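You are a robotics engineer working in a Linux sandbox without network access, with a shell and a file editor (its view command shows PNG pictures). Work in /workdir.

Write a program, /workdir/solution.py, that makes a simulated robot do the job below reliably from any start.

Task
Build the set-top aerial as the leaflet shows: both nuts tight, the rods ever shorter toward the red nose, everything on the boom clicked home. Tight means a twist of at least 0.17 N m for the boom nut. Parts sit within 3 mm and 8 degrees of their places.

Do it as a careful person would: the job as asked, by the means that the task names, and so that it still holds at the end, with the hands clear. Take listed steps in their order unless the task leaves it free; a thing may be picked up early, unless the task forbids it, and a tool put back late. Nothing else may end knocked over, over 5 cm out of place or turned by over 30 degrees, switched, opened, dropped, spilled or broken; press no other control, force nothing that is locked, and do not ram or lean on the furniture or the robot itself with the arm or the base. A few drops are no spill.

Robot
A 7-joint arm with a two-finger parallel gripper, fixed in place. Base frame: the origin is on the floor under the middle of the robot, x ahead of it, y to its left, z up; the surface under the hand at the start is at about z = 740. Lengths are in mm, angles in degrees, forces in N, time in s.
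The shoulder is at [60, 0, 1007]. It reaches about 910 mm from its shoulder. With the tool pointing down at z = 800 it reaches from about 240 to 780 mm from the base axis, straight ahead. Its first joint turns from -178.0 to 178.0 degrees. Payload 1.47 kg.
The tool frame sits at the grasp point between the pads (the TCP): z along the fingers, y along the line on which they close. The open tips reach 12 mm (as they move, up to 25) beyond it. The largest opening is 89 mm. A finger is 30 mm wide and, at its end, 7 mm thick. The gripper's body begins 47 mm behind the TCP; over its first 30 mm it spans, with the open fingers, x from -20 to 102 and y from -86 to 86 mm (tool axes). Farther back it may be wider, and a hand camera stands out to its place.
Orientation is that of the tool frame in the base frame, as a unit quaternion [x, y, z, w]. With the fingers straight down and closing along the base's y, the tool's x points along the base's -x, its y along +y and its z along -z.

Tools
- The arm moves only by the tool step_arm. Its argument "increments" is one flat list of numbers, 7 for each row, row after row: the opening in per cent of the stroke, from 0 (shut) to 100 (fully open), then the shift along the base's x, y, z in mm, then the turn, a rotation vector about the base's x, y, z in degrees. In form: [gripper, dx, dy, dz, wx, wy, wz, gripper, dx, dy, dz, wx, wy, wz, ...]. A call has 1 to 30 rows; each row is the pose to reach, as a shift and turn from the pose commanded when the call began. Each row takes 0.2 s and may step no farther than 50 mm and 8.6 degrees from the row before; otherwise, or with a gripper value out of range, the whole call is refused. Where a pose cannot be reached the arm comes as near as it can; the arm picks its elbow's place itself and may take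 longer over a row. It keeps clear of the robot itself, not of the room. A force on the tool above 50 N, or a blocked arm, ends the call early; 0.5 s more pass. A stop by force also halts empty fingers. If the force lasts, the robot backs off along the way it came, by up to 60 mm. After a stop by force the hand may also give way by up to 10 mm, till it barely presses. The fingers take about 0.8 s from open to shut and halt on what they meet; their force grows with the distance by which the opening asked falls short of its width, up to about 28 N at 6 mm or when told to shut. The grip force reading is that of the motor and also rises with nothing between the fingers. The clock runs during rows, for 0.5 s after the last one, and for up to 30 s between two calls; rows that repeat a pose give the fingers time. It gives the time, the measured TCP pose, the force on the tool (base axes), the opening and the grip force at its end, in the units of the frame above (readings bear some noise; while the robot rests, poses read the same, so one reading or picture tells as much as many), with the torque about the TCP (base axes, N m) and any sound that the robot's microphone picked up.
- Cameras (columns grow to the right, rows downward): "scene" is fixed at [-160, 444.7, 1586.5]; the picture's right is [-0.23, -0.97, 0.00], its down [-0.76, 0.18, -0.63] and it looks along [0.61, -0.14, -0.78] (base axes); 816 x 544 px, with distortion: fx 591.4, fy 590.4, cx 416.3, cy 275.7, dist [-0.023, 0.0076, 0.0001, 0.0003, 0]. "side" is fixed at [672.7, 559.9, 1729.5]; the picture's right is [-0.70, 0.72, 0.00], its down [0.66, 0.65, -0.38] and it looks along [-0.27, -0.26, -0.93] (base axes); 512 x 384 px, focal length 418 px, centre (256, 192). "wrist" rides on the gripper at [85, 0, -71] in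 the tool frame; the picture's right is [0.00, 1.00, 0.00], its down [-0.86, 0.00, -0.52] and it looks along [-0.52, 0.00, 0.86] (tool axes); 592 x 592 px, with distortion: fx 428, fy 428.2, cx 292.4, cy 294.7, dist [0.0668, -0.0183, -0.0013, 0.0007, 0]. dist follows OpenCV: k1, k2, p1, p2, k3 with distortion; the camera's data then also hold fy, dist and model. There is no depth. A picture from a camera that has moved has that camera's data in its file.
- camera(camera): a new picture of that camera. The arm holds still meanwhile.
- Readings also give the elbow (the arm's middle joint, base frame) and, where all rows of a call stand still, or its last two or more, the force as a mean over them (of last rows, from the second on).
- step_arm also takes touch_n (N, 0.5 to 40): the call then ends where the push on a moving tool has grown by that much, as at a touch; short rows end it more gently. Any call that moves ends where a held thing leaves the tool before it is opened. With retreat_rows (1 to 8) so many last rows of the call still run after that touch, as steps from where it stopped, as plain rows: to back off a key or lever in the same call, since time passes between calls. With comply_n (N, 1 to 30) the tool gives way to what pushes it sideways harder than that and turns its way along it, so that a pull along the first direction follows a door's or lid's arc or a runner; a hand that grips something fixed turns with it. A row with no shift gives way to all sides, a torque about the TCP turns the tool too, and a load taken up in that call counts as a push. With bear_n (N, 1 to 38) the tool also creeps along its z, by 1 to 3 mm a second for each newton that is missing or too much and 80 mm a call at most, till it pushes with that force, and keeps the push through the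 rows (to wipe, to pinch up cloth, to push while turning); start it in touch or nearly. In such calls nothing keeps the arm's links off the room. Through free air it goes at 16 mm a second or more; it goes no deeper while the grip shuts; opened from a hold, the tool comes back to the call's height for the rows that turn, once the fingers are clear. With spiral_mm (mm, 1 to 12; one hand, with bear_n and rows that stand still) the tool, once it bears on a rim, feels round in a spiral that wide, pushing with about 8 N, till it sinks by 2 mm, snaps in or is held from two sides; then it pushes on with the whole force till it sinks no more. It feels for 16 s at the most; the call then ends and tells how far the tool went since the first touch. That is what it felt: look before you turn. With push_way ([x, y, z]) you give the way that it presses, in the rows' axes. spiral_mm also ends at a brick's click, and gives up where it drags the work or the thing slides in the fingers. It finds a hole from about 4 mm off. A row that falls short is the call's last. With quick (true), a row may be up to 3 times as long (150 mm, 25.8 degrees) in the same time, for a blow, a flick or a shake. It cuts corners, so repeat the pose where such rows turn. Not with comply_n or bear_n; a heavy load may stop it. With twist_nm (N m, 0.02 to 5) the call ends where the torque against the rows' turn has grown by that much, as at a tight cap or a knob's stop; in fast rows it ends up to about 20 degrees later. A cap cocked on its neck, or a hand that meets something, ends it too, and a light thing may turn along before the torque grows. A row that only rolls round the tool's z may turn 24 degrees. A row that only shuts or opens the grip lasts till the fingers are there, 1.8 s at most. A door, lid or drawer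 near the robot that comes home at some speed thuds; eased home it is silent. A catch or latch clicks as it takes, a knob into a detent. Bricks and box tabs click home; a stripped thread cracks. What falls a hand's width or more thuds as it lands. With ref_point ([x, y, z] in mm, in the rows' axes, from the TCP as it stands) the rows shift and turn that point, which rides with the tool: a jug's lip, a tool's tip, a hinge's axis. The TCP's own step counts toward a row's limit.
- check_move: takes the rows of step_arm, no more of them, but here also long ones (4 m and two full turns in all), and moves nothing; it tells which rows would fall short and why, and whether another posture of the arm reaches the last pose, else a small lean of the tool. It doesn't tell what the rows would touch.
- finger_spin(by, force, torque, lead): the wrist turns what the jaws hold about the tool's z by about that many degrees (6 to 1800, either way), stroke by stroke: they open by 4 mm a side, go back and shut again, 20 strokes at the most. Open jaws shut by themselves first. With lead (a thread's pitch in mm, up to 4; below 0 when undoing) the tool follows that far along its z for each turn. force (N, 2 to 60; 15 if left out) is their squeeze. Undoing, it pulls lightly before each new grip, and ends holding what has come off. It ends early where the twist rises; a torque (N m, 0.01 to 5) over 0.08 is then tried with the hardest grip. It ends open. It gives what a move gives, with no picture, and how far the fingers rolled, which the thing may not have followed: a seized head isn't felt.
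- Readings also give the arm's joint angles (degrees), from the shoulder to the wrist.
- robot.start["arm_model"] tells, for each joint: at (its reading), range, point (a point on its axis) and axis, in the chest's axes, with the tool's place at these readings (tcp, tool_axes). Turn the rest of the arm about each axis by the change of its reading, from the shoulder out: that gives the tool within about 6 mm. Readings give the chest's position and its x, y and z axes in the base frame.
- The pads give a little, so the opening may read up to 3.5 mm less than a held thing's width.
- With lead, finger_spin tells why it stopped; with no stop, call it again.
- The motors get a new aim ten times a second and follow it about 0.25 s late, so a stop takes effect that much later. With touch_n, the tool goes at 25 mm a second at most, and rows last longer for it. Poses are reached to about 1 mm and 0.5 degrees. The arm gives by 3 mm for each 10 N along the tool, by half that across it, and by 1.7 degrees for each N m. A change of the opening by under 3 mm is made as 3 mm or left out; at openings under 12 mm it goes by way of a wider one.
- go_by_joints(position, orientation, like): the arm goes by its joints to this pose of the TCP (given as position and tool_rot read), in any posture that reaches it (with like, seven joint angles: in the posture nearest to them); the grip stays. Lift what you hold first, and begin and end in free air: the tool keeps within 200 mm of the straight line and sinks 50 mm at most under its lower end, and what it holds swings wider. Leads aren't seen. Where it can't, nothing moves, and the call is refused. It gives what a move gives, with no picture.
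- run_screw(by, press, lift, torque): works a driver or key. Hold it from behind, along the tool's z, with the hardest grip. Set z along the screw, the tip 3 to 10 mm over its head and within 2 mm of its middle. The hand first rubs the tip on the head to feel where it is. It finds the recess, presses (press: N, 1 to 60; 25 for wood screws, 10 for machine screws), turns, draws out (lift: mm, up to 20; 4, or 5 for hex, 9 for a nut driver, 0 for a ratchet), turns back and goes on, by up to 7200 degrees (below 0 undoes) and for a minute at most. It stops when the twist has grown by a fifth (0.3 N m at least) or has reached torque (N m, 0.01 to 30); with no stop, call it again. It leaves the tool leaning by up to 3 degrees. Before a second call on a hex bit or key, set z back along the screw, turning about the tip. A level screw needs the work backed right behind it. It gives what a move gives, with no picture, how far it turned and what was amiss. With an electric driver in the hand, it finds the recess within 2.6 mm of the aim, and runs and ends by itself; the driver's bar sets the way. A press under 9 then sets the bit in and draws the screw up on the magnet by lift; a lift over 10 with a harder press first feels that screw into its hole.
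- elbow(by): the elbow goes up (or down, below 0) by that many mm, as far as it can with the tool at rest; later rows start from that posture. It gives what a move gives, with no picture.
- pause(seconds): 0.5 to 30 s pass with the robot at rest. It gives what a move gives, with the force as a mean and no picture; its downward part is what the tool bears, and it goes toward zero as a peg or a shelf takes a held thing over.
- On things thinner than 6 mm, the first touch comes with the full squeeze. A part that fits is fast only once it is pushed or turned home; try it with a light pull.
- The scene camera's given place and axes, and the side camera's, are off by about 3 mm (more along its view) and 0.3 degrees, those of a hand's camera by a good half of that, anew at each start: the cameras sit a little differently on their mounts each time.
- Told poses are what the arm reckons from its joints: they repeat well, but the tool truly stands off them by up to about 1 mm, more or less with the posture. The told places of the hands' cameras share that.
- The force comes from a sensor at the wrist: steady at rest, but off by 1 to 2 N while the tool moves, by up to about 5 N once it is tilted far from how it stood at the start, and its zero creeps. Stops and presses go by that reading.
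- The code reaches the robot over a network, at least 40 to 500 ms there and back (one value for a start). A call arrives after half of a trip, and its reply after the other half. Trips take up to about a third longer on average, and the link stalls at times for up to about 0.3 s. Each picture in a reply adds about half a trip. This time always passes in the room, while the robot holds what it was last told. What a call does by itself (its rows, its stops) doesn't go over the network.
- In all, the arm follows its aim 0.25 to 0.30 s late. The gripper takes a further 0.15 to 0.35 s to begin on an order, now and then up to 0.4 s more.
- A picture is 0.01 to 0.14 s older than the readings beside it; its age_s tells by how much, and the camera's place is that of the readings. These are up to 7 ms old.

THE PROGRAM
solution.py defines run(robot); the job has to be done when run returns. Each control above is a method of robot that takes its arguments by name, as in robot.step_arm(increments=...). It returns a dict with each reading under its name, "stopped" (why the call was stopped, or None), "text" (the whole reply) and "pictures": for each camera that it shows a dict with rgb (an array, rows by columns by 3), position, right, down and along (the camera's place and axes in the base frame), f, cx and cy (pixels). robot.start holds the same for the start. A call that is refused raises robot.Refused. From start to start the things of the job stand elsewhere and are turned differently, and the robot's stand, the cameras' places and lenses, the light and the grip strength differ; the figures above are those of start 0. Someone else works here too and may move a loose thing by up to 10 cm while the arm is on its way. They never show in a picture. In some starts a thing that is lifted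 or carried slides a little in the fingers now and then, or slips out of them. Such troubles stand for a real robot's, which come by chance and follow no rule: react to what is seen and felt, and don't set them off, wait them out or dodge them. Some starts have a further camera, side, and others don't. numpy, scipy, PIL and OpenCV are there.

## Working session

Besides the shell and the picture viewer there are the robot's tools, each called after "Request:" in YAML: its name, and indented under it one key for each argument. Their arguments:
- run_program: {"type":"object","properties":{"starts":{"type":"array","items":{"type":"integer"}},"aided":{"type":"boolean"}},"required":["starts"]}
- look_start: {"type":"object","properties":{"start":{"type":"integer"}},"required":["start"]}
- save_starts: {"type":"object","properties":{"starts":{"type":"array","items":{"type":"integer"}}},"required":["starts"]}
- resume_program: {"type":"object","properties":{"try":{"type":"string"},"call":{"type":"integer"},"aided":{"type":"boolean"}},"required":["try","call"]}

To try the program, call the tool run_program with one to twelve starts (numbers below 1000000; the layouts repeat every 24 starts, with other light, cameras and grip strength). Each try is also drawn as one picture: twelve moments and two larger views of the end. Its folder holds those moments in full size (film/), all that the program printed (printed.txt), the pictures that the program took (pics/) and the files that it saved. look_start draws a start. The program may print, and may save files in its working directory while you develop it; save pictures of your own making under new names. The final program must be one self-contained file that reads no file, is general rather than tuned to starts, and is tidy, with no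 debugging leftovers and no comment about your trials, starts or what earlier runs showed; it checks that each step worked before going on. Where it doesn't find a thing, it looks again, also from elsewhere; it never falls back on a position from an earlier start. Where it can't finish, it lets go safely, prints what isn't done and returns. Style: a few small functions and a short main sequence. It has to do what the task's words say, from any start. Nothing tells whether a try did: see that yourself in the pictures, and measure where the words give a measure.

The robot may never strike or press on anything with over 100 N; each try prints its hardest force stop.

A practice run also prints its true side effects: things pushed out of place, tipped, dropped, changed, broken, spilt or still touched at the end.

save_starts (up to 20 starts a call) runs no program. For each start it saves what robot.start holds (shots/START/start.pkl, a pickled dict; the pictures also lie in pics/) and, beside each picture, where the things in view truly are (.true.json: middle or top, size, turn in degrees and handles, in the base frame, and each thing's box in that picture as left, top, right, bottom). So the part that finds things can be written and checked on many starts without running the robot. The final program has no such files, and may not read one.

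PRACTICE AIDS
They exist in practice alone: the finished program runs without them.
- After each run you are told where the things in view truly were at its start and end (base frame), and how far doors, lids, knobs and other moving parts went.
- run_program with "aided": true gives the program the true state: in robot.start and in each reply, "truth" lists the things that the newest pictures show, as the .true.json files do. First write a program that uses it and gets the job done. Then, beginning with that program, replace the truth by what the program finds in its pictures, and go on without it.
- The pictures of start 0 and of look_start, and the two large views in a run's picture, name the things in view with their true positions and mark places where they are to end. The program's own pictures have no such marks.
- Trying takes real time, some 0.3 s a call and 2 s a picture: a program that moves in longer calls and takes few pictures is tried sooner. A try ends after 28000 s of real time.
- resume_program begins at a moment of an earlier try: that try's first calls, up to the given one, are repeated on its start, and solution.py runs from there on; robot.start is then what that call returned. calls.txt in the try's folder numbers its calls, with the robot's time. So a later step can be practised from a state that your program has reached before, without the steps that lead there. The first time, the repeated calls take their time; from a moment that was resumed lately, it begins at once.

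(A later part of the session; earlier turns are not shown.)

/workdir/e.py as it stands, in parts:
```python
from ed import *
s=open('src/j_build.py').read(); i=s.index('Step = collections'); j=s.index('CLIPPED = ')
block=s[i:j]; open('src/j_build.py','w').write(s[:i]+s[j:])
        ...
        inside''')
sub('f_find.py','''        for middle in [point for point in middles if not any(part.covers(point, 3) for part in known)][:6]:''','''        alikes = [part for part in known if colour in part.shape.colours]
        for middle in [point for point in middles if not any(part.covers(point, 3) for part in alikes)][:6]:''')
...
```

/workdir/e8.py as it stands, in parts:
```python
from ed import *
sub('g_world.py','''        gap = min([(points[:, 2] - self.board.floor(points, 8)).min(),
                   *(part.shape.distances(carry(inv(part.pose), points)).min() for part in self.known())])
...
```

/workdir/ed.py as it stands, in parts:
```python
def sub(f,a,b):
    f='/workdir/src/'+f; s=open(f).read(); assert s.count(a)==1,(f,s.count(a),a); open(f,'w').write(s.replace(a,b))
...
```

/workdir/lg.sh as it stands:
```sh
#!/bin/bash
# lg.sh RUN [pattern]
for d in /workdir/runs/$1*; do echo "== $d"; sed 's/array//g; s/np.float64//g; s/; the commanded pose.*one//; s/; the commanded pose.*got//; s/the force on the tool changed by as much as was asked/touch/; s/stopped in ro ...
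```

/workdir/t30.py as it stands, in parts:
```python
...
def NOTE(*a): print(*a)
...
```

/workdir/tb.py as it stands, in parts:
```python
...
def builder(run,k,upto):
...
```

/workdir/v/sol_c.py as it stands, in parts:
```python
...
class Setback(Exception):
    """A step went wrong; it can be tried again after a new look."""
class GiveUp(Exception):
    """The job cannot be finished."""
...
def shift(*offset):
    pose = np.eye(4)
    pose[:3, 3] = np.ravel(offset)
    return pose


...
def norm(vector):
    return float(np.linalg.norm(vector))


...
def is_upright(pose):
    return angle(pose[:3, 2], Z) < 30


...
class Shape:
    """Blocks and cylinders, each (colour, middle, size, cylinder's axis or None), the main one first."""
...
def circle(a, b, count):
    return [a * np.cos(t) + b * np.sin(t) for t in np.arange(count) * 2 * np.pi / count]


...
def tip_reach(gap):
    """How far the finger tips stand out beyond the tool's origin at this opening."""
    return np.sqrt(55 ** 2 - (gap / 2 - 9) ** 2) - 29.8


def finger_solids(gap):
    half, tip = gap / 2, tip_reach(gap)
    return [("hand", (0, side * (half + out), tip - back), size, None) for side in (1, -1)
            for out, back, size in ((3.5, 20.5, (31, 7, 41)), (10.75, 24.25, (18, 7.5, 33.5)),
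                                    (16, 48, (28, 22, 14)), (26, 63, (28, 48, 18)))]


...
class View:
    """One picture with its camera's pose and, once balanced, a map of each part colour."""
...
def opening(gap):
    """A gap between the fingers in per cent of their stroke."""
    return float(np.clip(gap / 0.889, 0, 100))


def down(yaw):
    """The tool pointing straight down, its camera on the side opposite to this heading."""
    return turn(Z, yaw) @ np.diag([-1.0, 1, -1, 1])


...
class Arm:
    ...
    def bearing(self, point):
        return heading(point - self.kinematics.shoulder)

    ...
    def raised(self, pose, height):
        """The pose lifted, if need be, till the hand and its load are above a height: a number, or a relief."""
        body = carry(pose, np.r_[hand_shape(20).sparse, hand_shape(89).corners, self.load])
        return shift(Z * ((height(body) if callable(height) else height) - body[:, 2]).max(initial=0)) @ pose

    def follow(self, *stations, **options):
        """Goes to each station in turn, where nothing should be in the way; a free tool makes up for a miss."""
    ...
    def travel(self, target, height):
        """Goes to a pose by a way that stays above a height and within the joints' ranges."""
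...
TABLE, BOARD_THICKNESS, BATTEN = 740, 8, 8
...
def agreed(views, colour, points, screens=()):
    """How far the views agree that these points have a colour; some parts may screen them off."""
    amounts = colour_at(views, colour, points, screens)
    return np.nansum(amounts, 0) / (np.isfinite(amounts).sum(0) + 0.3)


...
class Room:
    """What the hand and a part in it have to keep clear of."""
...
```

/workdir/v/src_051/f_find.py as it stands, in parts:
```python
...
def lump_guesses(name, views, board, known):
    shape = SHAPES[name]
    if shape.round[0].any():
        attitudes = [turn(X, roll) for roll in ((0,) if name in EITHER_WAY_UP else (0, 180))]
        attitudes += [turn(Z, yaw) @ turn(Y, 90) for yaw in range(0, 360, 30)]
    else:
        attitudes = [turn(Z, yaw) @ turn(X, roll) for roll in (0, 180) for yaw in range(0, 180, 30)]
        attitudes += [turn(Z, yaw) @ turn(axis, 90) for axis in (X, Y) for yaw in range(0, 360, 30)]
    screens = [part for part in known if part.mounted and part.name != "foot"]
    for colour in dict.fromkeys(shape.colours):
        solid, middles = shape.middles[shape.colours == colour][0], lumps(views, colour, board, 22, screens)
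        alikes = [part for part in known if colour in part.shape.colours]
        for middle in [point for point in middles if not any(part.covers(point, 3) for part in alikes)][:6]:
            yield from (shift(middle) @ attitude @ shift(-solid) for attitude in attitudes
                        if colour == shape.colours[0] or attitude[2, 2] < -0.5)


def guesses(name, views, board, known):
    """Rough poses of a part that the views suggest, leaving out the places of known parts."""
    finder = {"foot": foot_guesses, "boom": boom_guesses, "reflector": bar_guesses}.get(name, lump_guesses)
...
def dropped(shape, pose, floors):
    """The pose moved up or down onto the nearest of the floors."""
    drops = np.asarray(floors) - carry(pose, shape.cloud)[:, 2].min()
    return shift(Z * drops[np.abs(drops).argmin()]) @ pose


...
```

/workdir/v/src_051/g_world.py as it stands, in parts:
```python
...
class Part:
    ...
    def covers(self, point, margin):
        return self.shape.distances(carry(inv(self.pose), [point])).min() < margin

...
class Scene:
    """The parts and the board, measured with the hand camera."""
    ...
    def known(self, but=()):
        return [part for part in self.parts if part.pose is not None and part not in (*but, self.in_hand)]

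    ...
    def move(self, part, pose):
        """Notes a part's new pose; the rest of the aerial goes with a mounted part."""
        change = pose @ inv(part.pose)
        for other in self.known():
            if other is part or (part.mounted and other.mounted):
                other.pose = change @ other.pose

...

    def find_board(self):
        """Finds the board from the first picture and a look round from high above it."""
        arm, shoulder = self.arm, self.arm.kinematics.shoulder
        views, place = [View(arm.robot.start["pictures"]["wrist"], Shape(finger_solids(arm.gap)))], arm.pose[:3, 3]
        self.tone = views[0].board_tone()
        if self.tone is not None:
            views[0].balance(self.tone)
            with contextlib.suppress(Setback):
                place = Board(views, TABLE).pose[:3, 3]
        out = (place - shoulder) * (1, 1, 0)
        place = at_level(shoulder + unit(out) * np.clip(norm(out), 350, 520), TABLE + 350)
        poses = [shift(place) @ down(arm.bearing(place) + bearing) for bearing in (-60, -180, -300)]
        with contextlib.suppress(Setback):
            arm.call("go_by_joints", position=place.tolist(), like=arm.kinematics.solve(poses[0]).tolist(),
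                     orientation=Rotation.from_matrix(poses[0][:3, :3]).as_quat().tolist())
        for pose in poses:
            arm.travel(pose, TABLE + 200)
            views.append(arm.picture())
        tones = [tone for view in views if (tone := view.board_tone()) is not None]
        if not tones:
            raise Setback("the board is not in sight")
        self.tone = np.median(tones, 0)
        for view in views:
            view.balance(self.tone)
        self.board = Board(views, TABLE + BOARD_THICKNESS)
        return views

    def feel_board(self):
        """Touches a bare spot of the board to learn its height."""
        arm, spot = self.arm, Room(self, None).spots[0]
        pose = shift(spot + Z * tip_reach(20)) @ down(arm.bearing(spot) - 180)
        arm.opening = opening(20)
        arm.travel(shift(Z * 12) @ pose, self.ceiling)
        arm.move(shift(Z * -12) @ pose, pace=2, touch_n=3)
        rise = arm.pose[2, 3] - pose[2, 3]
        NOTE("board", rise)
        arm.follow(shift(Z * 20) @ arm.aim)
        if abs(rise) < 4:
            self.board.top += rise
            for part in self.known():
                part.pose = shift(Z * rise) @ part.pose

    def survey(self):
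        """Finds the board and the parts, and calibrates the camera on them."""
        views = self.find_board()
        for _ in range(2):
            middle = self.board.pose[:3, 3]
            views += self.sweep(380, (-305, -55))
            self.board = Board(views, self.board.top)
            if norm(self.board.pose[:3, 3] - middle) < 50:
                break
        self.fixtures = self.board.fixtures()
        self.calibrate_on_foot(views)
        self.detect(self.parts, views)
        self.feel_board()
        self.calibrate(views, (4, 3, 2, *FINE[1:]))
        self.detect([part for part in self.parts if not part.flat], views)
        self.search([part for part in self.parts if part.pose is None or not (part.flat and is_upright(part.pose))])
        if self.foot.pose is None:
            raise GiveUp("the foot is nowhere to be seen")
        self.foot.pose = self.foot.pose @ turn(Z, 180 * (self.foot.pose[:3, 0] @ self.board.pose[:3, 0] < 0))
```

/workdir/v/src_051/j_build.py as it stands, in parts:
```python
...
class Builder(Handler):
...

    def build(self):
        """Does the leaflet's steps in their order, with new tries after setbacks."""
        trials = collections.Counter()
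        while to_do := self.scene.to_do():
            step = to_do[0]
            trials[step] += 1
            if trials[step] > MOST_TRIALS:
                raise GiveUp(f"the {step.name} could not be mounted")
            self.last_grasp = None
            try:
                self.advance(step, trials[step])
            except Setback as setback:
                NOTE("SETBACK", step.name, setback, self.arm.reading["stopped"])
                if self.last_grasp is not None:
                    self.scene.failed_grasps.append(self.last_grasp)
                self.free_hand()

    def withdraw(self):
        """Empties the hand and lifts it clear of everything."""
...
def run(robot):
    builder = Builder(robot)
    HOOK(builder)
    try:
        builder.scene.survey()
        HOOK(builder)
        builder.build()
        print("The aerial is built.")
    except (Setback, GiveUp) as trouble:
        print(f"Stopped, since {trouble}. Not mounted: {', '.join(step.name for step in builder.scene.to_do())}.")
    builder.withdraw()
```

```bash
cd /workdir && cat > e52.py <<'EOF'
from ed import *
sub('f_find.py','''        for middle in [point for point in middles if not any(part.covers(point, 3) for part in alikes)][:6]:
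            yield from (shift(middle) @ attitude @ shift(-solid) for attitude in attitudes
                        if colour == shape.colours[0] or attitude[2, 2] < -0.5)
''','''        for middle in [point for point in middles if not any(part.covers(point, 3) for part in alikes)][:6]:
            poses = [shift(middle) @ attitude @ shift(-solid) for attitude in attitudes
                     if colour == shape.colours[0] or attitude[2, 2] < -0.5]
            yield from poses
            yield from (dropped(shape, pose, [board.top]) for pose in poses
                        if is_upright(pose) and 8 < pose[2, 3] - board.top < shape.high[2])
''')
sub('g_world.py','''    def find_board(self):
        """Finds the board from the first picture and a look round from high above it."""
        arm, shoulder = self.arm, self.arm.kinematics.shoulder
        views, place = [View(arm.robot.start["pictures"]["wrist"], Shape(finger_solids(arm.gap)))], arm.pose[:3, 3]
''','''    def find_board(self, height):
        """Finds the board from the first picture and a look round from a height above it."""
        arm, shoulder, start = self.arm, self.arm.kinematics.shoulder, self.arm.robot.start
        views, place = [View(start["pictures"]["wrist"], Shape(finger_solids(start["finger_gap"])))], arm.pose[:3, 3]
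''')
sub('g_world.py','np.clip(norm(out), 350, 520), TABLE + 350)','np.clip(norm(out), 350, 520), TABLE + height)')
sub('g_world.py','''    def feel_board(self):
        """Touches a bare spot of the board to learn its height."""
        arm, spot = self.arm, Room(self, None).spots[0]
        pose = shift(spot + Z * tip_reach(20)) @ down(arm.bearing(spot) - 180)
        arm.opening = opening(20)
        arm.travel(shift(Z * 12) @ pose, self.ceiling)
        arm.move(shift(Z * -12) @ pose, pace=2, touch_n=3)
        rise = arm.pose[2, 3] - pose[2, 3]
        NOTE("board", rise)
        arm.follow(shift(Z * 20) @ arm.aim)
        if abs(rise) < 4:
            self.board.top += rise
            for part in self.known():
                part.pose = shift(Z * rise) @ part.pose

    def survey(self):
        """Finds the board and the parts, and calibrates the camera on them."""
        views = self.find_board()
''','''    def feel_board(self, views):
        """Touches a spot where the views show the bare board, to learn its height."""
        arm, patch = self.arm, np.concatenate([radius * np.array(circle(X, Y, 16)) for radius in (8, 20, 32, 44)])
        spots = sorted(Room(self, None).spots, key=lambda spot: -min(agreed(views, "board", spot + patch).min(), 0.6))
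        for spot in spots[:3]:
            pose, arm.opening = shift(spot + Z * tip_reach(20)) @ down(arm.bearing(spot) - 180), opening(20)
            above = arm.raised(pose, self.ceiling)
            arm.travel(above, self.ceiling)
            if not arm.move(shift(Z * 12) @ pose, pace=5, touch_n=4):
                arm.move(shift(Z * -12) @ pose, pace=2, touch_n=3)
            rise = arm.pose[2, 3] - pose[2, 3]
            NOTE("board", rise)
            arm.follow(above)
            if abs(rise) < 4:
                self.board.top += rise
                for part in self.known():
                    part.pose = shift(Z * rise) @ part.pose
                return

    def survey(self, height):
        """Finds the board and the parts, and calibrates the camera on them."""
        views = self.find_board(height)
''')
sub('g_world.py','        self.feel_board()\n','        self.feel_board(views)\n')
sub('g_world.py','raise GiveUp("the foot is nowhere to be seen")','raise Setback("the foot is nowhere to be seen")')
sub('j_build.py','''    def build(self):
''','''    def survey(self):
        """Finds the kit; after a setback it looks anew from another height."""
        for height in (350, 420, 300):
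            self.scene = Scene(self.arm)
            try:
                return self.scene.survey(height)
            except Setback as setback:
                NOTE("SETBACK survey", setback, self.arm.reading["stopped"])
                self.withdraw()
        raise GiveUp("the kit could not be made out")

    def build(self):
''')
sub('j_build.py','        builder.scene.survey()\n','        builder.survey()\n')
EOF
python3 e52.py && cat build.py && cat >> t30.py <<'EOF'

    patch=np.concatenate([radius * np.array(circle(X, Y, 16)) for radius in (8, 20, 32, 44)])
    for p in S.parts:
        if p.name=='pillar' and len(sys.argv)>3: p.pose=None
    for s in Room(S,None).spots[:20]: print(s.round(),round(float(agreed(views,'board',s+patch).min()),2),end='; ')
EOF
OPENBLAS_NUM_THREADS=1 python3 t30.py 051_start171 171 x
```

```text
import glob,re,ast,sys
parts=[]
for f in sorted(glob.glob('/workdir/src/[a-y]_*.py')):
    parts.append('\n'.join(l for l in open(f).read().split('\n') if not re.match(r'\s*(NOTE|HOOK)\(',l)).strip('\n'))
text='\n\n\n'.join(parts)+'\n'
tree=ast.parse(text)
assert not re.search('NOTE|HOOK|WHERE',text)
open(sys.argv[1] if len(sys.argv)>1 else '/workdir/solution.py','w').write(text)
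# unused things
words=re.findall(r'[A-Za-z_]\w*',text)
import collections; c=collections.Counter(words)
for n in ast.walk(tree):
    if isinstance(n,(ast.FunctionDef,ast.ClassDef)) and c[n.name]<2 and not n.name.startswith('__') and n.name!='run': print('unused',n.name)
    if isinstance(n,ast.FunctionDef):
        st={x.id for x in ast.walk(n) if isinstance(x,ast.Name) and isinstance(x.ctx,ast.Store)}
        ld={x.id for x in ast.walk(n) if isinstance(x,ast.Name) and isinstance(x.ctx,ast.Load)}
        for v in st-ld-{'_'}: print('unused local',n.name,v)
        if n.end_lineno-n.lineno>32: print('long',n.name,n.end_lineno-n.lineno)
    if isinstance(n,ast.Name) and isinstance(n.ctx,ast.Store) and n.id.isupper() and c[n.id]<2: print('unused const',n.id)
print(len(text.split('\n')),'lines;',sum(len(l)>120 for l in text.split('\n')),'over 120')
board 2536 134.75
[453. 381.   0.] [-0.07  0.05  4.5 ]
he [ 1.27  0.89 -2.39] [-0.06  0.17  0.06]
detect foot 0.53 True u-2 v27 z7 tilt0 [471. 402. 755.]
detect boom 1.15 True u-4 v-122 z15 tilt0 [364. 298. 763.]
detect reflector 0.59 True u-42 v129 z20 tilt0 [515. 502. 768.]
detect rod 260 0.53 True u258 v19 z18 tilt0 [648. 211. 766.]
detect rod 240 0.62 True u-225 v16 z18 tilt0 [306. 552. 766.]
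detect rod 220 0.42 False u375 v15 z1 tilt176 [728. 126. 749.]
detect rod 200 0.59 True u-301 v15 z18 tilt0 [252. 606. 766.]
detect rod 180 0.58 True u221 v18 z18 tilt0 [621. 237. 766.]
detect rod 160 0.58 True u-361 v-62 z9 tilt90 [155. 593. 757.]
detect rod 140 0.61 True u-263 v16 z18 tilt0 [279. 579. 766.]
detect rod 120 0.62 True u296 v19 z18 tilt0 [675. 184. 766.]
detect box 0.59 True u-163 v59 z12 tilt90 [380. 538. 760.]
detect lid 0.72 True u175 v53 z10 tilt0 [614. 294. 758.]
detect nut 0.7 True u148 v-57 z8 tilt0 [517. 235. 756.]
detect nut 0.67 True u118 v-158 z8 tilt0 [424. 186. 756.]
detect pillar 0.79 True u-133 v-40 z20 tilt0 [331. 448. 768.]
detect pillar 0.7 True u-184 v-7 z20 tilt0 [319. 507. 768.]
[array([597.,  70., 748.]), array([470., 283., 748.]), array([343., 393., 748.]), array([436., 317., 748.])] 846
[293. 462. 748.] 0.15; [597.  70. 748.] 0.0; [470. 283. 748.] 0.67; [343. 393. 748.] 0.1; [436. 317. 748.] 0.7; [377. 359. 748.] 0.26; [191. 496. 748.] 0.42; [572. 248. 748.] 0.25; [605. 112. 748.] 0.43; [318. 504. 748.] 0.08; [335. 436. 748.] 0.0; [529. 189. 748.] 0.0; [538. 147. 748.] 0.0; [530. 444. 748.] 0.0; [640. 350. 748.] 0.0; [564. 410. 748.] 0.0; [598. 375. 748.] 0.0; [149. 505. 748.] 0.0; [648. 104. 748.] 0.0; [182. 454. 748.] 0.0; 
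```

```bash
cd /workdir && python3 build.py v/sol_d.py && echo "exec(open('/workdir/dev.py').read())" > solution.py && df -h /workdir | tail -1 && du -sh runs
```

```text
long match_edges 40
2109 lines; 0 over 120
/dev/vda        252G  6.6G   75G   9% /
5.1G	runs
```

Request:
run_program:
  starts: [171,172,173,174,175,176,177,178,179,180]
  aided: true

```text
start 171: the program ran to its end; ended at 1481 s after 639 calls; force stops 0; side effects: none; picture: runs/052_start171/film.png
truly, at the start (base frame, mm): aerial boom middle [367.0, 294.0, 763.0], turned -45.0 degrees; boom pillar middle [319.0, 504.0, 768.0], turned -118.0 degrees; boom pillar middle [331.0, 446.0, 768.0], turned -59.0 degrees; boom nut middle [423.0, 185.0, 754.0], turned -59.0 degrees; boom nut middle [516.0, 234.0, 754.0], turned -45.0 degrees; aerial rod middle [647.0, 209.0, 760.0], turned -45.0 degrees; aerial rod middle [306.0, 550.0, 760.0], turned -45.0 degrees; aerial rod middle [726.0, 123.0, 754.0], turned -32.0 degrees; aerial rod middle [252.0, 603.0, 760.0], turned -45.0 degrees; aerial rod middle [620.0, 236.0, 760.0], turned -45.0 degrees; aerial rod middle [160.0, 589.0, 757.0], turned 147.0 degrees; aerial rod middle [279.0, 576.0, 760.0], turned -45.0 degrees; aerial rod middle [674.0, 182.0, 760.0], turned -45.0 degrees; twin-rod reflector middle [514.0, 499.0, 779.0], turned 50.0 degrees; terminal box middle [377.0, 543.0, 760.0], turned 114.0 degrees; terminal box lid middle [612.0, 292.0, 755.0], turned -38.0 degrees
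truly, at the end (base frame, mm): aerial boom middle [473.0, 399.0, 809.0], turned -45.0 degrees; boom pillar middle [550.0, 322.0, 782.0], turned -147.0 degrees; boom pillar middle [392.0, 479.0, 782.0], turned -69.0 degrees; boom nut middle [549.0, 322.0, 822.0], turned 45.0 degrees; boom nut middle [392.0, 479.0, 822.0], turned -66.0 degrees; aerial rod middle [414.0, 457.0, 818.0], turned -45.0 degrees; aerial rod middle [437.0, 435.0, 818.0], turned -45.0 degrees; aerial rod middle [460.0, 412.0, 818.0], turned -45.0 degrees; aerial rod middle [482.0, 390.0, 818.0], turned -45.0 degrees; aerial rod middle [505.0, 367.0, 818.0], turned 135.0 degrees; aerial rod middle [528.0, 344.0, 818.0], turned -45.0 degrees; aerial rod middle [573.0, 299.0, 818.0], turned -45.0 degrees; aerial rod middle [595.0, 277.0, 818.0], turned -45.0 degrees; twin-rod reflector middle [348.0, 524.0, 837.0], turned 135.0 degrees; terminal box middle [370.0, 501.0, 822.0], turned 135.0 degrees; terminal box lid middle [370.0, 501.0, 839.0], turned 134.0 degrees
The aerial is built.

start 172: the program ran to its end; ended at 1194 s after 546 calls; force stops 0; side effects: none; picture: runs/052_start172/film.png
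truly, at the start (base frame, mm): aerial boom middle [402.0, 329.0, 763.0], turned -45.0 degrees; boom pillar middle [316.0, 490.0, 768.0], turned 180.0 degrees; boom pillar middle [408.0, 567.0, 768.0], turned 57.0 degrees; boom nut middle [699.0, 370.0, 754.0], turned -58.0 degrees; boom nut middle [561.0, 241.0, 754.0], turned 121.0 degrees; aerial rod middle [682.0, 244.0, 760.0], turned -45.0 degrees; aerial rod middle [341.0, 585.0, 760.0], turned -45.0 degrees; aerial rod middle [736.0, 191.0, 760.0], turned -45.0 degrees; aerial rod middle [288.0, 639.0, 760.0], turned -45.0 degrees; aerial rod middle [655.0, 271.0, 760.0], turned -45.0 degrees; aerial rod middle [261.0, 665.0, 760.0], turned -45.0 degrees; aerial rod middle [314.0, 612.0, 760.0], turned -45.0 degrees; aerial rod middle [709.0, 217.0, 760.0], turned -45.0 degrees; twin-rod reflector middle [541.0, 534.0, 779.0], turned 45.0 degrees; terminal box middle [329.0, 319.0, 754.0], turned -135.0 degrees; terminal box lid middle [468.0, 352.0, 755.0], turned -45.0 degrees
truly, at the end (base frame, mm): aerial boom middle [507.0, 435.0, 809.0], turned -45.0 degrees; boom pillar middle [427.0, 515.0, 782.0], turned 169.0 degrees; boom pillar middle [584.0, 357.0, 782.0], turned 30.0 degrees; boom nut middle [583.0, 357.0, 822.0], turned -140.0 degrees; boom nut middle [427.0, 515.0, 822.0], turned 94.0 degrees; aerial rod middle [448.0, 494.0, 818.0], turned -45.0 degrees; aerial rod middle [471.0, 471.0, 818.0], turned -45.0 degrees; aerial rod middle [493.0, 448.0, 818.0], turned -45.0 degrees; aerial rod middle [516.0, 426.0, 818.0], turned -45.0 degrees; aerial rod middle [538.0, 403.0, 818.0], turned -46.0 degrees; aerial rod middle [561.0, 380.0, 818.0], turned -46.0 degrees; aerial rod middle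 [605.0, 334.0, 818.0], turned -46.0 degrees; aerial rod middle [628.0, 311.0, 818.0], turned -46.0 degrees; twin-rod reflector middle [383.0, 561.0, 837.0], turned -46.0 degrees; terminal box middle [405.0, 538.0, 822.0], turned 134.0 degrees; terminal box lid middle [405.0, 538.0, 839.0], turned -46.0 degrees
The aerial is built.

start 173: the program ran to its end; ended at 1520 s after 689 calls; force stops 0; side effects: none; picture: runs/052_start173/film.png
truly, at the start (base frame, mm): aerial boom middle [402.0, 329.0, 763.0], turned -45.0 degrees; boom pillar middle [367.0, 543.0, 768.0], turned -131.0 degrees; boom pillar middle [428.0, 225.0, 760.0], turned 155.0 degrees; boom nut middle [509.0, 311.0, 754.0], turned -45.0 degrees; boom nut middle [551.0, 269.0, 754.0], turned -45.0 degrees; aerial rod middle [682.0, 244.0, 760.0], turned -45.0 degrees; aerial rod middle [311.0, 555.0, 757.0], turned -44.0 degrees; aerial rod middle [736.0, 191.0, 760.0], turned -45.0 degrees; aerial rod middle [288.0, 639.0, 760.0], turned -45.0 degrees; aerial rod middle [655.0, 271.0, 760.0], turned -45.0 degrees; aerial rod middle [220.0, 678.0, 753.0], turned 135.0 degrees; aerial rod middle [314.0, 612.0, 760.0], turned -45.0 degrees; aerial rod middle [709.0, 217.0, 760.0], turned -45.0 degrees; twin-rod reflector middle [541.0, 534.0, 779.0], turned 45.0 degrees; terminal box middle [411.0, 381.0, 760.0], turned -135.0 degrees; terminal box lid middle [468.0, 352.0, 755.0], turned -45.0 degrees
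truly, at the end (base frame, mm): aerial boom middle [507.0, 433.0, 809.0], turned -45.0 degrees; boom pillar middle [428.0, 514.0, 782.0], turned -136.0 degrees; boom pillar middle [584.0, 357.0, 782.0], turned 159.0 degrees; boom nut middle [427.0, 514.0, 822.0], turned -82.0 degrees; boom nut middle [584.0, 357.0, 822.0], turned -82.0 degrees; aerial rod middle [448.0, 492.0, 818.0], turned -45.0 degrees; aerial rod middle [471.0, 469.0, 818.0], turned -45.0 degrees; aerial rod middle [493.0, 447.0, 818.0], turned -45.0 degrees; aerial rod middle [516.0, 424.0, 818.0], turned -45.0 degrees; aerial rod middle [539.0, 401.0, 818.0], turned -45.0 degrees; aerial rod middle [561.0, 379.0, 818.0], turned 135.0 degrees; aerial rod middle [607.0, 333.0, 818.0], turned -45.0 degrees; aerial rod middle [629.0, 311.0, 818.0], turned -45.0 degrees; twin-rod reflector middle [382.0, 558.0, 837.0], turned -45.0 degrees; terminal box middle [404.0, 536.0, 822.0], turned 135.0 degrees; terminal box lid middle [404.0, 536.0, 839.0], turned -45.0 degrees
The aerial is built.

start 174: the program ran to its end; ended at 1212 s after 489 calls; force stops 0; side effects: none; picture: runs/052_start174/film.png
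truly, at the start (base frame, mm): aerial boom middle [296.0, 294.0, 763.0], turned -45.0 degrees; boom pillar middle [136.0, 441.0, 768.0], turned -108.0 degrees; boom pillar middle [253.0, 423.0, 768.0], turned -117.0 degrees; boom nut middle [494.0, 223.0, 754.0], turned 115.0 degrees; boom nut middle [477.0, 168.0, 754.0], turned -70.0 degrees; aerial rod middle [576.0, 209.0, 760.0], turned -45.0 degrees; aerial rod middle [235.0, 550.0, 760.0], turned -45.0 degrees; aerial rod middle [630.0, 155.0, 760.0], turned -45.0 degrees; aerial rod middle [181.0, 603.0, 760.0], turned -45.0 degrees; aerial rod middle [298.0, 234.0, 757.0], turned -135.0 degrees; aerial rod middle [155.0, 630.0, 760.0], turned -45.0 degrees; aerial rod middle [208.0, 576.0, 760.0], turned -45.0 degrees; aerial rod middle [603.0, 182.0, 760.0], turned -45.0 degrees; twin-rod reflector middle [435.0, 499.0, 779.0], turned 45.0 degrees; terminal box middle [322.0, 357.0, 764.0], turned -45.0 degrees; terminal box lid middle [373.0, 306.0, 755.0], turned -54.0 degrees
truly, at the end (base frame, mm): aerial boom middle [402.0, 399.0, 809.0], turned -45.0 degrees; boom pillar middle [479.0, 322.0, 782.0], turned -164.0 degrees; boom pillar middle [322.0, 479.0, 782.0], turned -123.0 degrees; boom nut middle [322.0, 479.0, 822.0], turned 152.0 degrees; boom nut middle [479.0, 322.0, 822.0], turned -93.0 degrees; aerial rod middle [344.0, 458.0, 818.0], turned -45.0 degrees; aerial rod middle [366.0, 435.0, 818.0], turned 135.0 degrees; aerial rod middle [389.0, 413.0, 818.0], turned -45.0 degrees; aerial rod middle [412.0, 390.0, 818.0], turned -45.0 degrees; aerial rod middle [434.0, 367.0, 818.0], turned -45.0 degrees; aerial rod middle [457.0, 345.0, 818.0], turned -45.0 degrees; aerial rod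 middle [502.0, 300.0, 818.0], turned -45.0 degrees; aerial rod middle [525.0, 277.0, 818.0], turned -45.0 degrees; twin-rod reflector middle [277.0, 524.0, 837.0], turned -45.0 degrees; terminal box middle [300.0, 502.0, 822.0], turned -45.0 degrees; terminal box lid middle [300.0, 502.0, 839.0], turned -45.0 degrees
The aerial is built.

start 175: the program ran to its end; ended at 1214 s after 566 calls; force stops 0; side effects: none; picture: runs/052_start175/film.png
truly, at the start (base frame, mm): aerial boom middle [296.0, 364.0, 763.0], turned -45.0 degrees; boom pillar middle [247.0, 549.0, 768.0], turned -106.0 degrees; boom pillar middle [312.0, 621.0, 768.0], turned 165.0 degrees; boom nut middle [560.0, 410.0, 754.0], turned 98.0 degrees; boom nut middle [448.0, 276.0, 754.0], turned 145.0 degrees; aerial rod middle [576.0, 280.0, 760.0], turned -45.0 degrees; aerial rod middle [175.0, 561.0, 757.0], turned 131.0 degrees; aerial rod middle [630.0, 226.0, 760.0], turned -45.0 degrees; aerial rod middle [181.0, 674.0, 760.0], turned -45.0 degrees; aerial rod middle [549.0, 306.0, 760.0], turned -45.0 degrees; aerial rod middle [155.0, 701.0, 760.0], turned -45.0 degrees; aerial rod middle [208.0, 647.0, 760.0], turned -45.0 degrees; aerial rod middle [603.0, 253.0, 760.0], turned -45.0 degrees; twin-rod reflector middle [452.0, 547.0, 779.0], turned 50.0 degrees; terminal box middle [213.0, 382.0, 758.0], turned 167.0 degrees; terminal box lid middle [418.0, 342.0, 755.0], turned -10.0 degrees
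truly, at the end (base frame, mm): aerial boom middle [400.0, 468.0, 809.0], turned -46.0 degrees; boom pillar middle [321.0, 549.0, 782.0], turned -117.0 degrees; boom pillar middle [477.0, 391.0, 782.0], turned 139.0 degrees; boom nut middle [321.0, 549.0, 822.0], turned 163.0 degrees; boom nut middle [477.0, 390.0, 822.0], turned 136.0 degrees; aerial rod middle [342.0, 528.0, 818.0], turned 134.0 degrees; aerial rod middle [364.0, 505.0, 818.0], turned -46.0 degrees; aerial rod middle [387.0, 482.0, 818.0], turned -46.0 degrees; aerial rod middle [409.0, 459.0, 818.0], turned -46.0 degrees; aerial rod middle [431.0, 436.0, 818.0], turned -46.0 degrees; aerial rod middle [453.0, 413.0, 818.0], turned -46.0 degrees; aerial rod middle [498.0, 367.0, 818.0], turned -46.0 degrees; aerial rod middle [520.0, 344.0, 818.0], turned -46.0 degrees; twin-rod reflector middle [276.0, 595.0, 837.0], turned -46.0 degrees; terminal box middle [299.0, 572.0, 822.0], turned 134.0 degrees; terminal box lid middle [299.0, 572.0, 839.0], turned -46.0 degrees
The aerial is built.

start 176: the program ran to its end; ended at 1276 s after 594 calls; force stops 0; side effects: none; picture: runs/052_start176/film.png
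truly, at the start (base frame, mm): aerial boom middle [261.0, 400.0, 763.0], turned -45.0 degrees; boom pillar middle [44.0, 716.0, 760.0], turned 93.0 degrees; boom pillar middle [225.0, 629.0, 768.0], turned 85.0 degrees; boom nut middle [397.0, 335.0, 754.0], turned 127.0 degrees; boom nut middle [495.0, 400.0, 754.0], turned -37.0 degrees; aerial rod middle [541.0, 315.0, 760.0], turned -45.0 degrees; aerial rod middle [200.0, 656.0, 760.0], turned -45.0 degrees; aerial rod middle [595.0, 261.0, 760.0], turned -45.0 degrees; aerial rod middle [146.0, 709.0, 760.0], turned -45.0 degrees; aerial rod middle [514.0, 342.0, 760.0], turned -45.0 degrees; aerial rod middle [130.0, 797.0, 753.0], turned 139.0 degrees; aerial rod middle [173.0, 682.0, 760.0], turned -45.0 degrees; aerial rod middle [568.0, 288.0, 760.0], turned -45.0 degrees; twin-rod reflector middle [399.0, 605.0, 779.0], turned 45.0 degrees; terminal box middle [236.0, 519.0, 760.0], turned 77.0 degrees; terminal box lid middle [293.0, 429.0, 755.0], turned -161.0 degrees
truly, at the end (base frame, mm): aerial boom middle [366.0, 505.0, 809.0], turned -45.0 degrees; boom pillar middle [442.0, 428.0, 782.0], turned 53.0 degrees; boom pillar middle [286.0, 585.0, 782.0], turned 52.0 degrees; boom nut middle [285.0, 585.0, 822.0], turned 111.0 degrees; boom nut middle [442.0, 428.0, 822.0], turned -111.0 degrees; aerial rod middle [307.0, 564.0, 818.0], turned -45.0 degrees; aerial rod middle [330.0, 541.0, 818.0], turned -45.0 degrees; aerial rod middle [352.0, 518.0, 818.0], turned -45.0 degrees; aerial rod middle [375.0, 496.0, 818.0], turned -45.0 degrees; aerial rod middle [397.0, 473.0, 818.0], turned 135.0 degrees; aerial rod middle [420.0, 450.0, 818.0], turned 135.0 degrees; aerial rod middle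 [465.0, 405.0, 818.0], turned -45.0 degrees; aerial rod middle [487.0, 382.0, 818.0], turned -45.0 degrees; twin-rod reflector middle [241.0, 631.0, 837.0], turned -45.0 degrees; terminal box middle [264.0, 608.0, 822.0], turned 135.0 degrees; terminal box lid middle [264.0, 608.0, 839.0], turned 135.0 degrees
The aerial is built.

start 177: the program ran to its end; ended at 1118 s after 523 calls; force stops 0; side effects: none; picture: runs/052_start177/film.png
truly, at the start (base frame, mm): aerial boom middle [261.0, 400.0, 763.0], turned -45.0 degrees; boom pillar middle [121.0, 490.0, 768.0], turned 22.0 degrees; boom pillar middle [310.0, 276.0, 760.0], turned 162.0 degrees; boom nut middle [575.0, 455.0, 754.0], turned -13.0 degrees; boom nut middle [496.0, 386.0, 754.0], turned 103.0 degrees; aerial rod middle [541.0, 315.0, 760.0], turned -45.0 degrees; aerial rod middle [200.0, 656.0, 760.0], turned -45.0 degrees; aerial rod middle [595.0, 261.0, 760.0], turned -45.0 degrees; aerial rod middle [146.0, 709.0, 760.0], turned -45.0 degrees; aerial rod middle [514.0, 342.0, 760.0], turned -45.0 degrees; aerial rod middle [119.0, 736.0, 760.0], turned -45.0 degrees; aerial rod middle [173.0, 682.0, 760.0], turned -45.0 degrees; aerial rod middle [568.0, 288.0, 760.0], turned -45.0 degrees; twin-rod reflector middle [399.0, 605.0, 779.0], turned 45.0 degrees; terminal box middle [188.0, 569.0, 760.0], turned -64.0 degrees; terminal box lid middle [327.0, 423.0, 755.0], turned -45.0 degrees
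truly, at the end (base frame, mm): aerial boom middle [364.0, 504.0, 809.0], turned -45.0 degrees; boom pillar middle [285.0, 584.0, 782.0], turned 2.0 degrees; boom pillar middle [442.0, 427.0, 782.0], turned 162.0 degrees; boom nut middle [442.0, 427.0, 822.0], turned -57.0 degrees; boom nut middle [285.0, 584.0, 822.0], turned 37.0 degrees; aerial rod middle [306.0, 563.0, 818.0], turned -45.0 degrees; aerial rod middle [328.0, 540.0, 818.0], turned -45.0 degrees; aerial rod middle [351.0, 518.0, 818.0], turned -45.0 degrees; aerial rod middle [374.0, 495.0, 818.0], turned -45.0 degrees; aerial rod middle [396.0, 473.0, 818.0], turned 135.0 degrees; aerial rod middle [419.0, 450.0, 818.0], turned -45.0 degrees; aerial rod middle [464.0, 405.0, 818.0], turned -45.0 degrees; aerial rod middle [487.0, 382.0, 818.0], turned -45.0 degrees; twin-rod reflector middle [239.0, 630.0, 837.0], turned -45.0 degrees; terminal box middle [262.0, 607.0, 822.0], turned 135.0 degrees; terminal box lid middle [262.0, 607.0, 839.0], turned -44.0 degrees
The aerial is built.

start 178: the program ran to its end; ended at 1359 s after 628 calls; force stops 0; side effects: none; picture: runs/052_start178/film.png
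truly, at the start (base frame, mm): aerial boom middle [332.0, 329.0, 763.0], turned -45.0 degrees; boom pillar middle [280.0, 522.0, 768.0], turned 81.0 degrees; boom pillar middle [254.0, 470.0, 768.0], turned 180.0 degrees; boom nut middle [551.0, 303.0, 754.0], turned -62.0 degrees; boom nut middle [617.0, 359.0, 754.0], turned -143.0 degrees; aerial rod middle [612.0, 244.0, 760.0], turned -45.0 degrees; aerial rod middle [271.0, 585.0, 760.0], turned -45.0 degrees; aerial rod middle [665.0, 190.0, 760.0], turned -45.0 degrees; aerial rod middle [217.0, 639.0, 760.0], turned -45.0 degrees; aerial rod middle [585.0, 271.0, 760.0], turned -45.0 degrees; aerial rod middle [214.0, 691.0, 757.0], turned -44.0 degrees; aerial rod middle [217.0, 585.0, 757.0], turned -43.0 degrees; aerial rod middle [638.0, 217.0, 760.0], turned -45.0 degrees; twin-rod reflector middle [470.0, 534.0, 779.0], turned 45.0 degrees; terminal box middle [329.0, 259.0, 755.0], turned -135.0 degrees; terminal box lid middle [428.0, 295.0, 755.0], turned 88.0 degrees
truly, at the end (base frame, mm): aerial boom middle [438.0, 435.0, 809.0], turned -45.0 degrees; boom pillar middle [357.0, 515.0, 782.0], turned 62.0 degrees; boom pillar middle [514.0, 358.0, 782.0], turned 150.0 degrees; boom nut middle [357.0, 514.0, 822.0], turned -135.0 degrees; boom nut middle [514.0, 357.0, 822.0], turned -165.0 degrees; aerial rod middle [379.0, 493.0, 818.0], turned -45.0 degrees; aerial rod middle [402.0, 471.0, 818.0], turned 135.0 degrees; aerial rod middle [424.0, 448.0, 818.0], turned -45.0 degrees; aerial rod middle [447.0, 425.0, 818.0], turned -45.0 degrees; aerial rod middle [469.0, 403.0, 818.0], turned -45.0 degrees; aerial rod middle [492.0, 380.0, 818.0], turned 135.0 degrees; aerial rod middle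 [537.0, 335.0, 818.0], turned 135.0 degrees; aerial rod middle [560.0, 312.0, 818.0], turned -45.0 degrees; twin-rod reflector middle [312.0, 560.0, 837.0], turned -45.0 degrees; terminal box middle [335.0, 537.0, 822.0], turned 135.0 degrees; terminal box lid middle [335.0, 537.0, 839.0], turned 134.0 degrees
The aerial is built.

start 179: the program ran to its end; ended at 1466 s after 648 calls; force stops 0; side effects: none; picture: runs/052_start179/film.png
truly, at the start (base frame, mm): aerial boom middle [332.0, 258.0, 763.0], turned -45.0 degrees; boom pillar middle [271.0, 378.0, 768.0], turned -154.0 degrees; boom pillar middle [276.0, 257.0, 768.0], turned -143.0 degrees; boom nut middle [477.0, 176.0, 754.0], turned -67.0 degrees; boom nut middle [628.0, 315.0, 754.0], turned 62.0 degrees; aerial rod middle [612.0, 173.0, 760.0], turned -45.0 degrees; aerial rod middle [271.0, 514.0, 760.0], turned -45.0 degrees; aerial rod middle [665.0, 120.0, 760.0], turned -45.0 degrees; aerial rod middle [217.0, 568.0, 760.0], turned -45.0 degrees; aerial rod middle [585.0, 200.0, 760.0], turned -45.0 degrees; aerial rod middle [132.0, 538.0, 757.0], turned -49.0 degrees; aerial rod middle [244.0, 541.0, 760.0], turned -45.0 degrees; aerial rod middle [638.0, 147.0, 760.0], turned -45.0 degrees; twin-rod reflector middle [470.0, 463.0, 779.0], turned 45.0 degrees; terminal box middle [325.0, 501.0, 760.0], turned -165.0 degrees; terminal box lid middle [361.0, 296.0, 755.0], turned 168.0 degrees
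truly, at the end (base frame, mm): aerial boom middle [438.0, 363.0, 809.0], turned -45.0 degrees; boom pillar middle [357.0, 443.0, 782.0], turned -157.0 degrees; boom pillar middle [514.0, 286.0, 782.0], turned -142.0 degrees; boom nut middle [514.0, 286.0, 822.0], turned -148.0 degrees; boom nut middle [357.0, 443.0, 822.0], turned 43.0 degrees; aerial rod middle [379.0, 421.0, 818.0], turned -45.0 degrees; aerial rod middle [402.0, 399.0, 818.0], turned -45.0 degrees; aerial rod middle [424.0, 376.0, 818.0], turned -45.0 degrees; aerial rod middle [447.0, 353.0, 818.0], turned -45.0 degrees; aerial rod middle [469.0, 331.0, 818.0], turned -45.0 degrees; aerial rod middle [492.0, 308.0, 818.0], turned 135.0 degrees; aerial rod middle [537.0, 263.0, 818.0], turned -45.0 degrees; aerial rod middle [560.0, 240.0, 818.0], turned -45.0 degrees; twin-rod reflector middle [313.0, 488.0, 837.0], turned -45.0 degrees; terminal box middle [335.0, 465.0, 822.0], turned 135.0 degrees; terminal box lid middle [335.0, 465.0, 839.0], turned 134.0 degrees
The aerial is built.

start 180: the program ran to its end; ended at 1511 s after 652 calls; force stops 0; side effects: none; picture: runs/052_start180/film.png
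truly, at the start (base frame, mm): aerial boom middle [296.0, 364.0, 763.0], turned -45.0 degrees; boom pillar middle [201.0, 523.0, 768.0], turned -97.0 degrees; boom pillar middle [247.0, 480.0, 768.0], turned 123.0 degrees; boom nut middle [586.0, 468.0, 754.0], turned -71.0 degrees; boom nut middle [539.0, 357.0, 754.0], turned 135.0 degrees; aerial rod middle [576.0, 280.0, 760.0], turned -45.0 degrees; aerial rod middle [235.0, 620.0, 760.0], turned -45.0 degrees; aerial rod middle [656.0, 199.0, 753.0], turned -30.0 degrees; aerial rod middle [182.0, 414.0, 757.0], turned -135.0 degrees; aerial rod middle [549.0, 306.0, 760.0], turned -45.0 degrees; aerial rod middle [174.0, 748.0, 757.0], turned 136.0 degrees; aerial rod middle [208.0, 647.0, 760.0], turned -45.0 degrees; aerial rod middle [603.0, 253.0, 760.0], turned -45.0 degrees; twin-rod reflector middle [435.0, 569.0, 779.0], turned 45.0 degrees; terminal box middle [322.0, 428.0, 764.0], turned -45.0 degrees; terminal box lid middle [362.0, 388.0, 755.0], turned -45.0 degrees
truly, at the end (base frame, mm): aerial boom middle [400.0, 470.0, 809.0], turned -45.0 degrees; boom pillar middle [320.0, 550.0, 782.0], turned -117.0 degrees; boom pillar middle [477.0, 393.0, 782.0], turned 92.0 degrees; boom nut middle [320.0, 550.0, 822.0], turned -103.0 degrees; boom nut middle [477.0, 393.0, 822.0], turned 88.0 degrees; aerial rod middle [341.0, 529.0, 818.0], turned -45.0 degrees; aerial rod middle [364.0, 506.0, 818.0], turned -45.0 degrees; aerial rod middle [386.0, 484.0, 818.0], turned -45.0 degrees; aerial rod middle [409.0, 461.0, 818.0], turned -45.0 degrees; aerial rod middle [431.0, 438.0, 818.0], turned -45.0 degrees; aerial rod middle [454.0, 416.0, 818.0], turned -45.0 degrees; aerial rod middle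 [499.0, 370.0, 818.0], turned -45.0 degrees; aerial rod middle [522.0, 348.0, 818.0], turned -45.0 degrees; twin-rod reflector middle [275.0, 596.0, 837.0], turned -45.0 degrees; terminal box middle [297.0, 573.0, 822.0], turned -45.0 degrees; terminal box lid middle [297.0, 573.0, 839.0], turned -45.0 degrees
The aerial is built.
```

```bash
cd /workdir && cp v/sol_d.py solution.py && ./lg.sh 052 "SETBACK|no way|secure|pop|Trace|detect.*NONE|met |pressed False|done rod 120|\] board -?[0-9.]+$" 110; for d in runs/052_*; do grep -c "spin.*twist" $d/log.txt; done | tr '\n' ' '
```

```text
== /workdir/runs/052_start171
[93|25] board 0.5090916605299753
[1480|638] done rod 120 11
== /workdir/runs/052_start172
[93|27] board -0.0909083394700474
[1193|545] done rod 120 11
== /workdir/runs/052_start173
[94|29] board -0.0909083394700474
[647|175] SETBACK box the box is not where it should be None
[679|190] SETBACK box the box is not where it should be None
[800|255] SETBACK lid something lies in the way None
[1224|506] SETBACK rod 180 something lies in the way None
[1298|552] SETBACK rod 160 the rod 160 is not where it should be None
[1519|688] done rod 120 11
== /workdir/runs/052_start174
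[96|25] board 0.7090916605299071
[649|162] SETBACK box the box is not where it should be None
[1210|488] done rod 120 11
== /workdir/runs/052_start175
[93|27] board -1.1909083394700701
[844|300] SETBACK rod 260 the fingers missed it None
[1212|565] done rod 120 11
== /workdir/runs/052_start176
[92|27] board -0.29090833947009287
[1275|593] done rod 120 11
== /workdir/runs/052_start177
[92|27] board 0.5090916605299753
[701|230] SETBACK lid something lies in the way None
[1117|522] done rod 120 11
== /workdir/runs/052_start178
[90|27] board -0.19090833947007013
[1127|487] SETBACK rod 160 the hand was stopped on its way None
[1357|627] done rod 120 11
== /workdir/runs/052_start179
[94|25] board 0.009091660529975343
[519|167] SETBACK nut the nut is not where it should be None
[1007|367] SETBACK rod 240 the hand was stopped on its way row 9: the held thing left the tool
[1061|392] SETBACK rod 240 it slipped out of the fingers row 12: the held thing left the tool
[1364|583] SETBACK rod 140 the hand was stopped on its way row 2: the held thing left the tool
[1464|647] done rod 120 11
== /workdir/runs/052_start180
[98|27] board 0.009091660529975343
[720|201] SETBACK box the box is not where it should be None
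[983|357] SETBACK rod 220 the hand was stopped on its way None
[1510|651] done rod 120 11
2 2 2 2 2 2 2 2 2 2 
```

View /workdir/runs/052_start171/film.png

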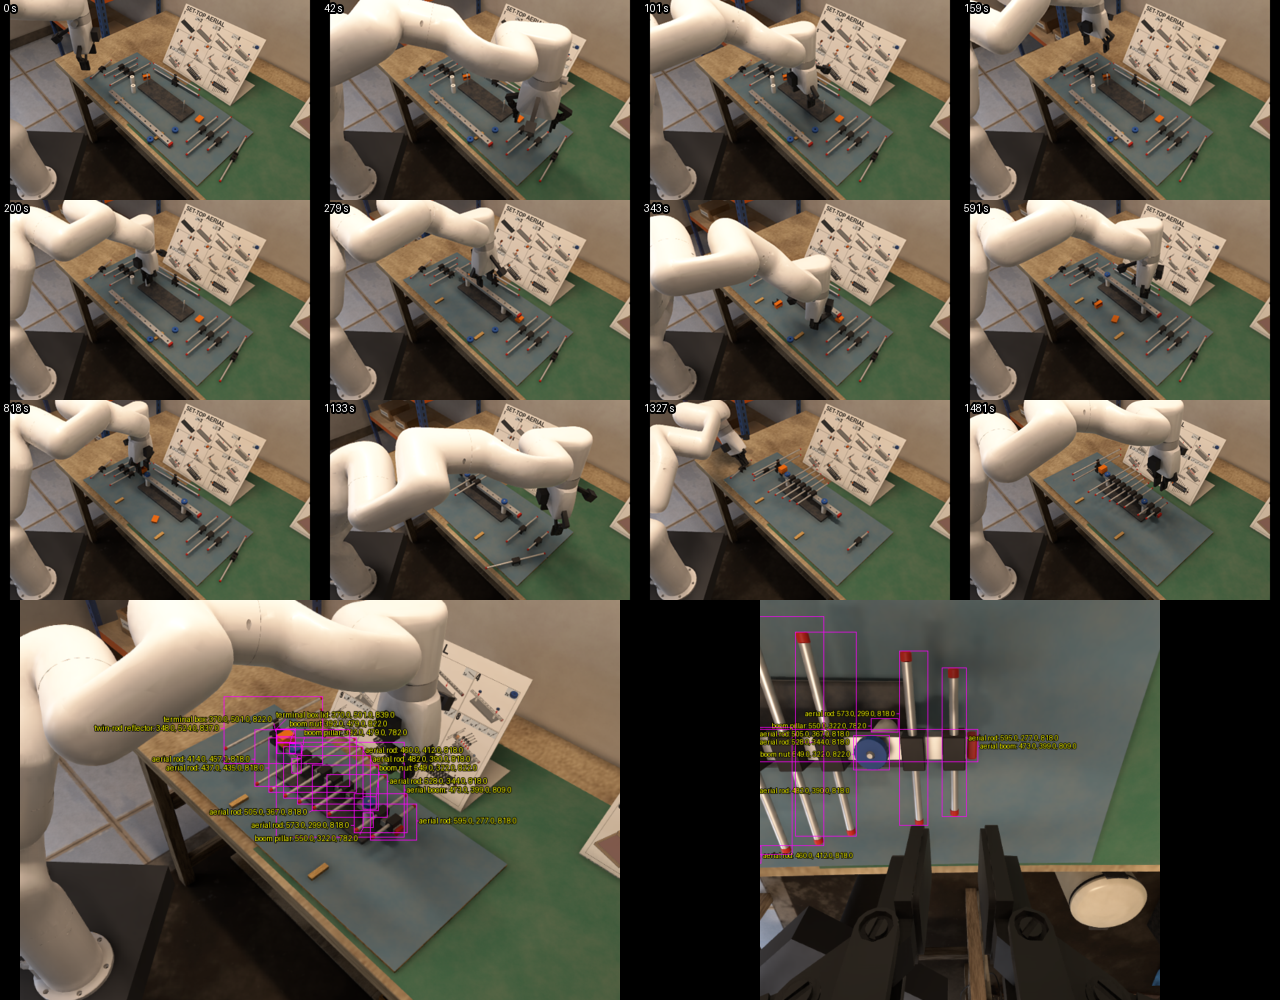

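```bash
cd /workdir && ls v | grep -i leaf; grep -n -B6 -A6 "stopped on its way None" runs/052_start178/log.txt | cut -c1-200; grep -n -B6 -A6 "stopped on its way None" runs/052_start180/log.txt | cut -c1-200; sed -n 484,490p runs/052_start178/calls.txt | cut -c1-260;  sed -n 354,360p runs/052_start180/calls.txt | cut -c1-260
```

```text
225-[1095|469] done rod 180 8
226-[1095|469] rearrange rod 160 u-332 v49 z9 tilt90 > 15 lean 20 55 (6.8, 13.8) [-22.  34.  26.] [-318. -119.  750.]
227-[1103|474] sight rod 160 0.74 [-0.7   0.24  0.  ] [-0.    0.   -0.09]
228-[1103|474] clutter 0
229-[1108|477] gripped rod 160 6.8 6.8 [-0.   0.5  0.2]
230-[1121|483] set down rod 160 [0.3 0.5 0.4] stopped in row 4: the force on the tool changed by as much as was asked; the commanded pose now lies on the row's line, as far along as the tool got
231:[1127|487] SETBACK rod 160 the hand was stopped on its way None
232-[1150|498] detect rod 160 0.76 True u-320 v-118 z18 tilt0
233-[1154|501] sight rod 160 0.77 [-0.35 -0.12  0.  ] [-0.    0.   -0.05]
234-[1154|501] clutter 0
235-[1160|504] gripped rod 160 18.0 18 [-0.1  0.5  0.2]
236-[1171|513] hold rod 160 firm (0.64, array([-0.36, -0.06, -0.21]), array([ 0. , -0.1, -0. ])) (0.71, array([-0.41, -0.06, -0.53]), array([ 0. , -0.4, -0.1]))
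237-[1171|513] sight boom 0.64 [0.23 0.16 0.01] [-0.    0.    0.04]
174-  <347 step_arm> snap [362.4, 504.8, 848.7] [-0.9, -1.9, 10.9] [-0.23, 0.06, -0.03] 18.0 
175-[962|347] pressed True [-1.1 -1.9 11. ] [362.4 504.8 848.7]
176-[964|348] home rod 240 [-1.15  0.65  0.91]
177-[967|351] sight rod 240 0.84 [0.47 0.35 0.89] [-0.1   0.13  0.09]
178-[967|351] done rod 240 5
179-[967|351] rearrange rod 220 u379 v16 z3 tilt115 > 115 lean 25 25 (np.float64(24.5), np.float64(37.5)) [25. -0. 12.] [ 294. -119.  766.]
180:[983|357] SETBACK rod 220 the hand was stopped on its way None
181-[1003|365] detect rod 220 0.54 False u380 v16 z3 tilt114
182-[1003|365] rearrange rod 220 u380 v16 z3 tilt114 > 114 lean 24 24 (np.float64(24.5), np.float64(37.5)) [25. -0. 12.] [ 294. -119.  766.]
183-[1013|369] sight rod 220 0.72 [-0.14 -0.38  0.19] [-0.2   0.36  0.15]
184-[1013|369] clutter 0
185-[1019|372] gripped rod 220 25.2 24.5 [0.1 0.2 0.1]
186-[1023|375] resync [-0.5  0.1 -2.5] [ 0.1  0.5 -0.1] [-0.7 -0.5 -1. ]
484 1122.3 s step_arm
485 1123.7 s step_arm
486 1125.0 s step_arm
487 1127.0 s step_arm
488 1128.2 s step_arm
489 1133.0 s step_arm
490 1134.0 s step_arm
354 976.6 s step_arm
355 979.6 s step_arm
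356 981.0 s step_arm
357 983.0 s step_arm
358 985.0 s step_arm
359 988.2 s step_arm
360 988.4 s camera
```

```bash
cd /workdir && ls -tr v | head -40 | tr '\n' ' '; ls runs | head -12 | tr '\n' ' '; ls runs/001*/pics | head -30 | tr '\n' ' '
```

```text
scenes0.png scenes1.png scenes2.png scenes3.png c.png b.png a.png m2.png m1.png tp2.txt s32.pkl p2.png sol_test.py prof sol_a.py src_025 mc1.txt mc0.txt mc2.txt mc3.txt src_027 src_033 s33.pkl a.txt b.txt tp1.txt tp0.txt sol_b.py src_041 p1.png x.py sol_c.py src_051 p.png sol_d.py 003_start0 004_start0 005_start22 006_start0 006_start3 007_start0 007_start22 007_start3 007_start8 008_start22 009_start0 010_start0 ls: cannot access 'runs/001*/pics': No such file or directory
```

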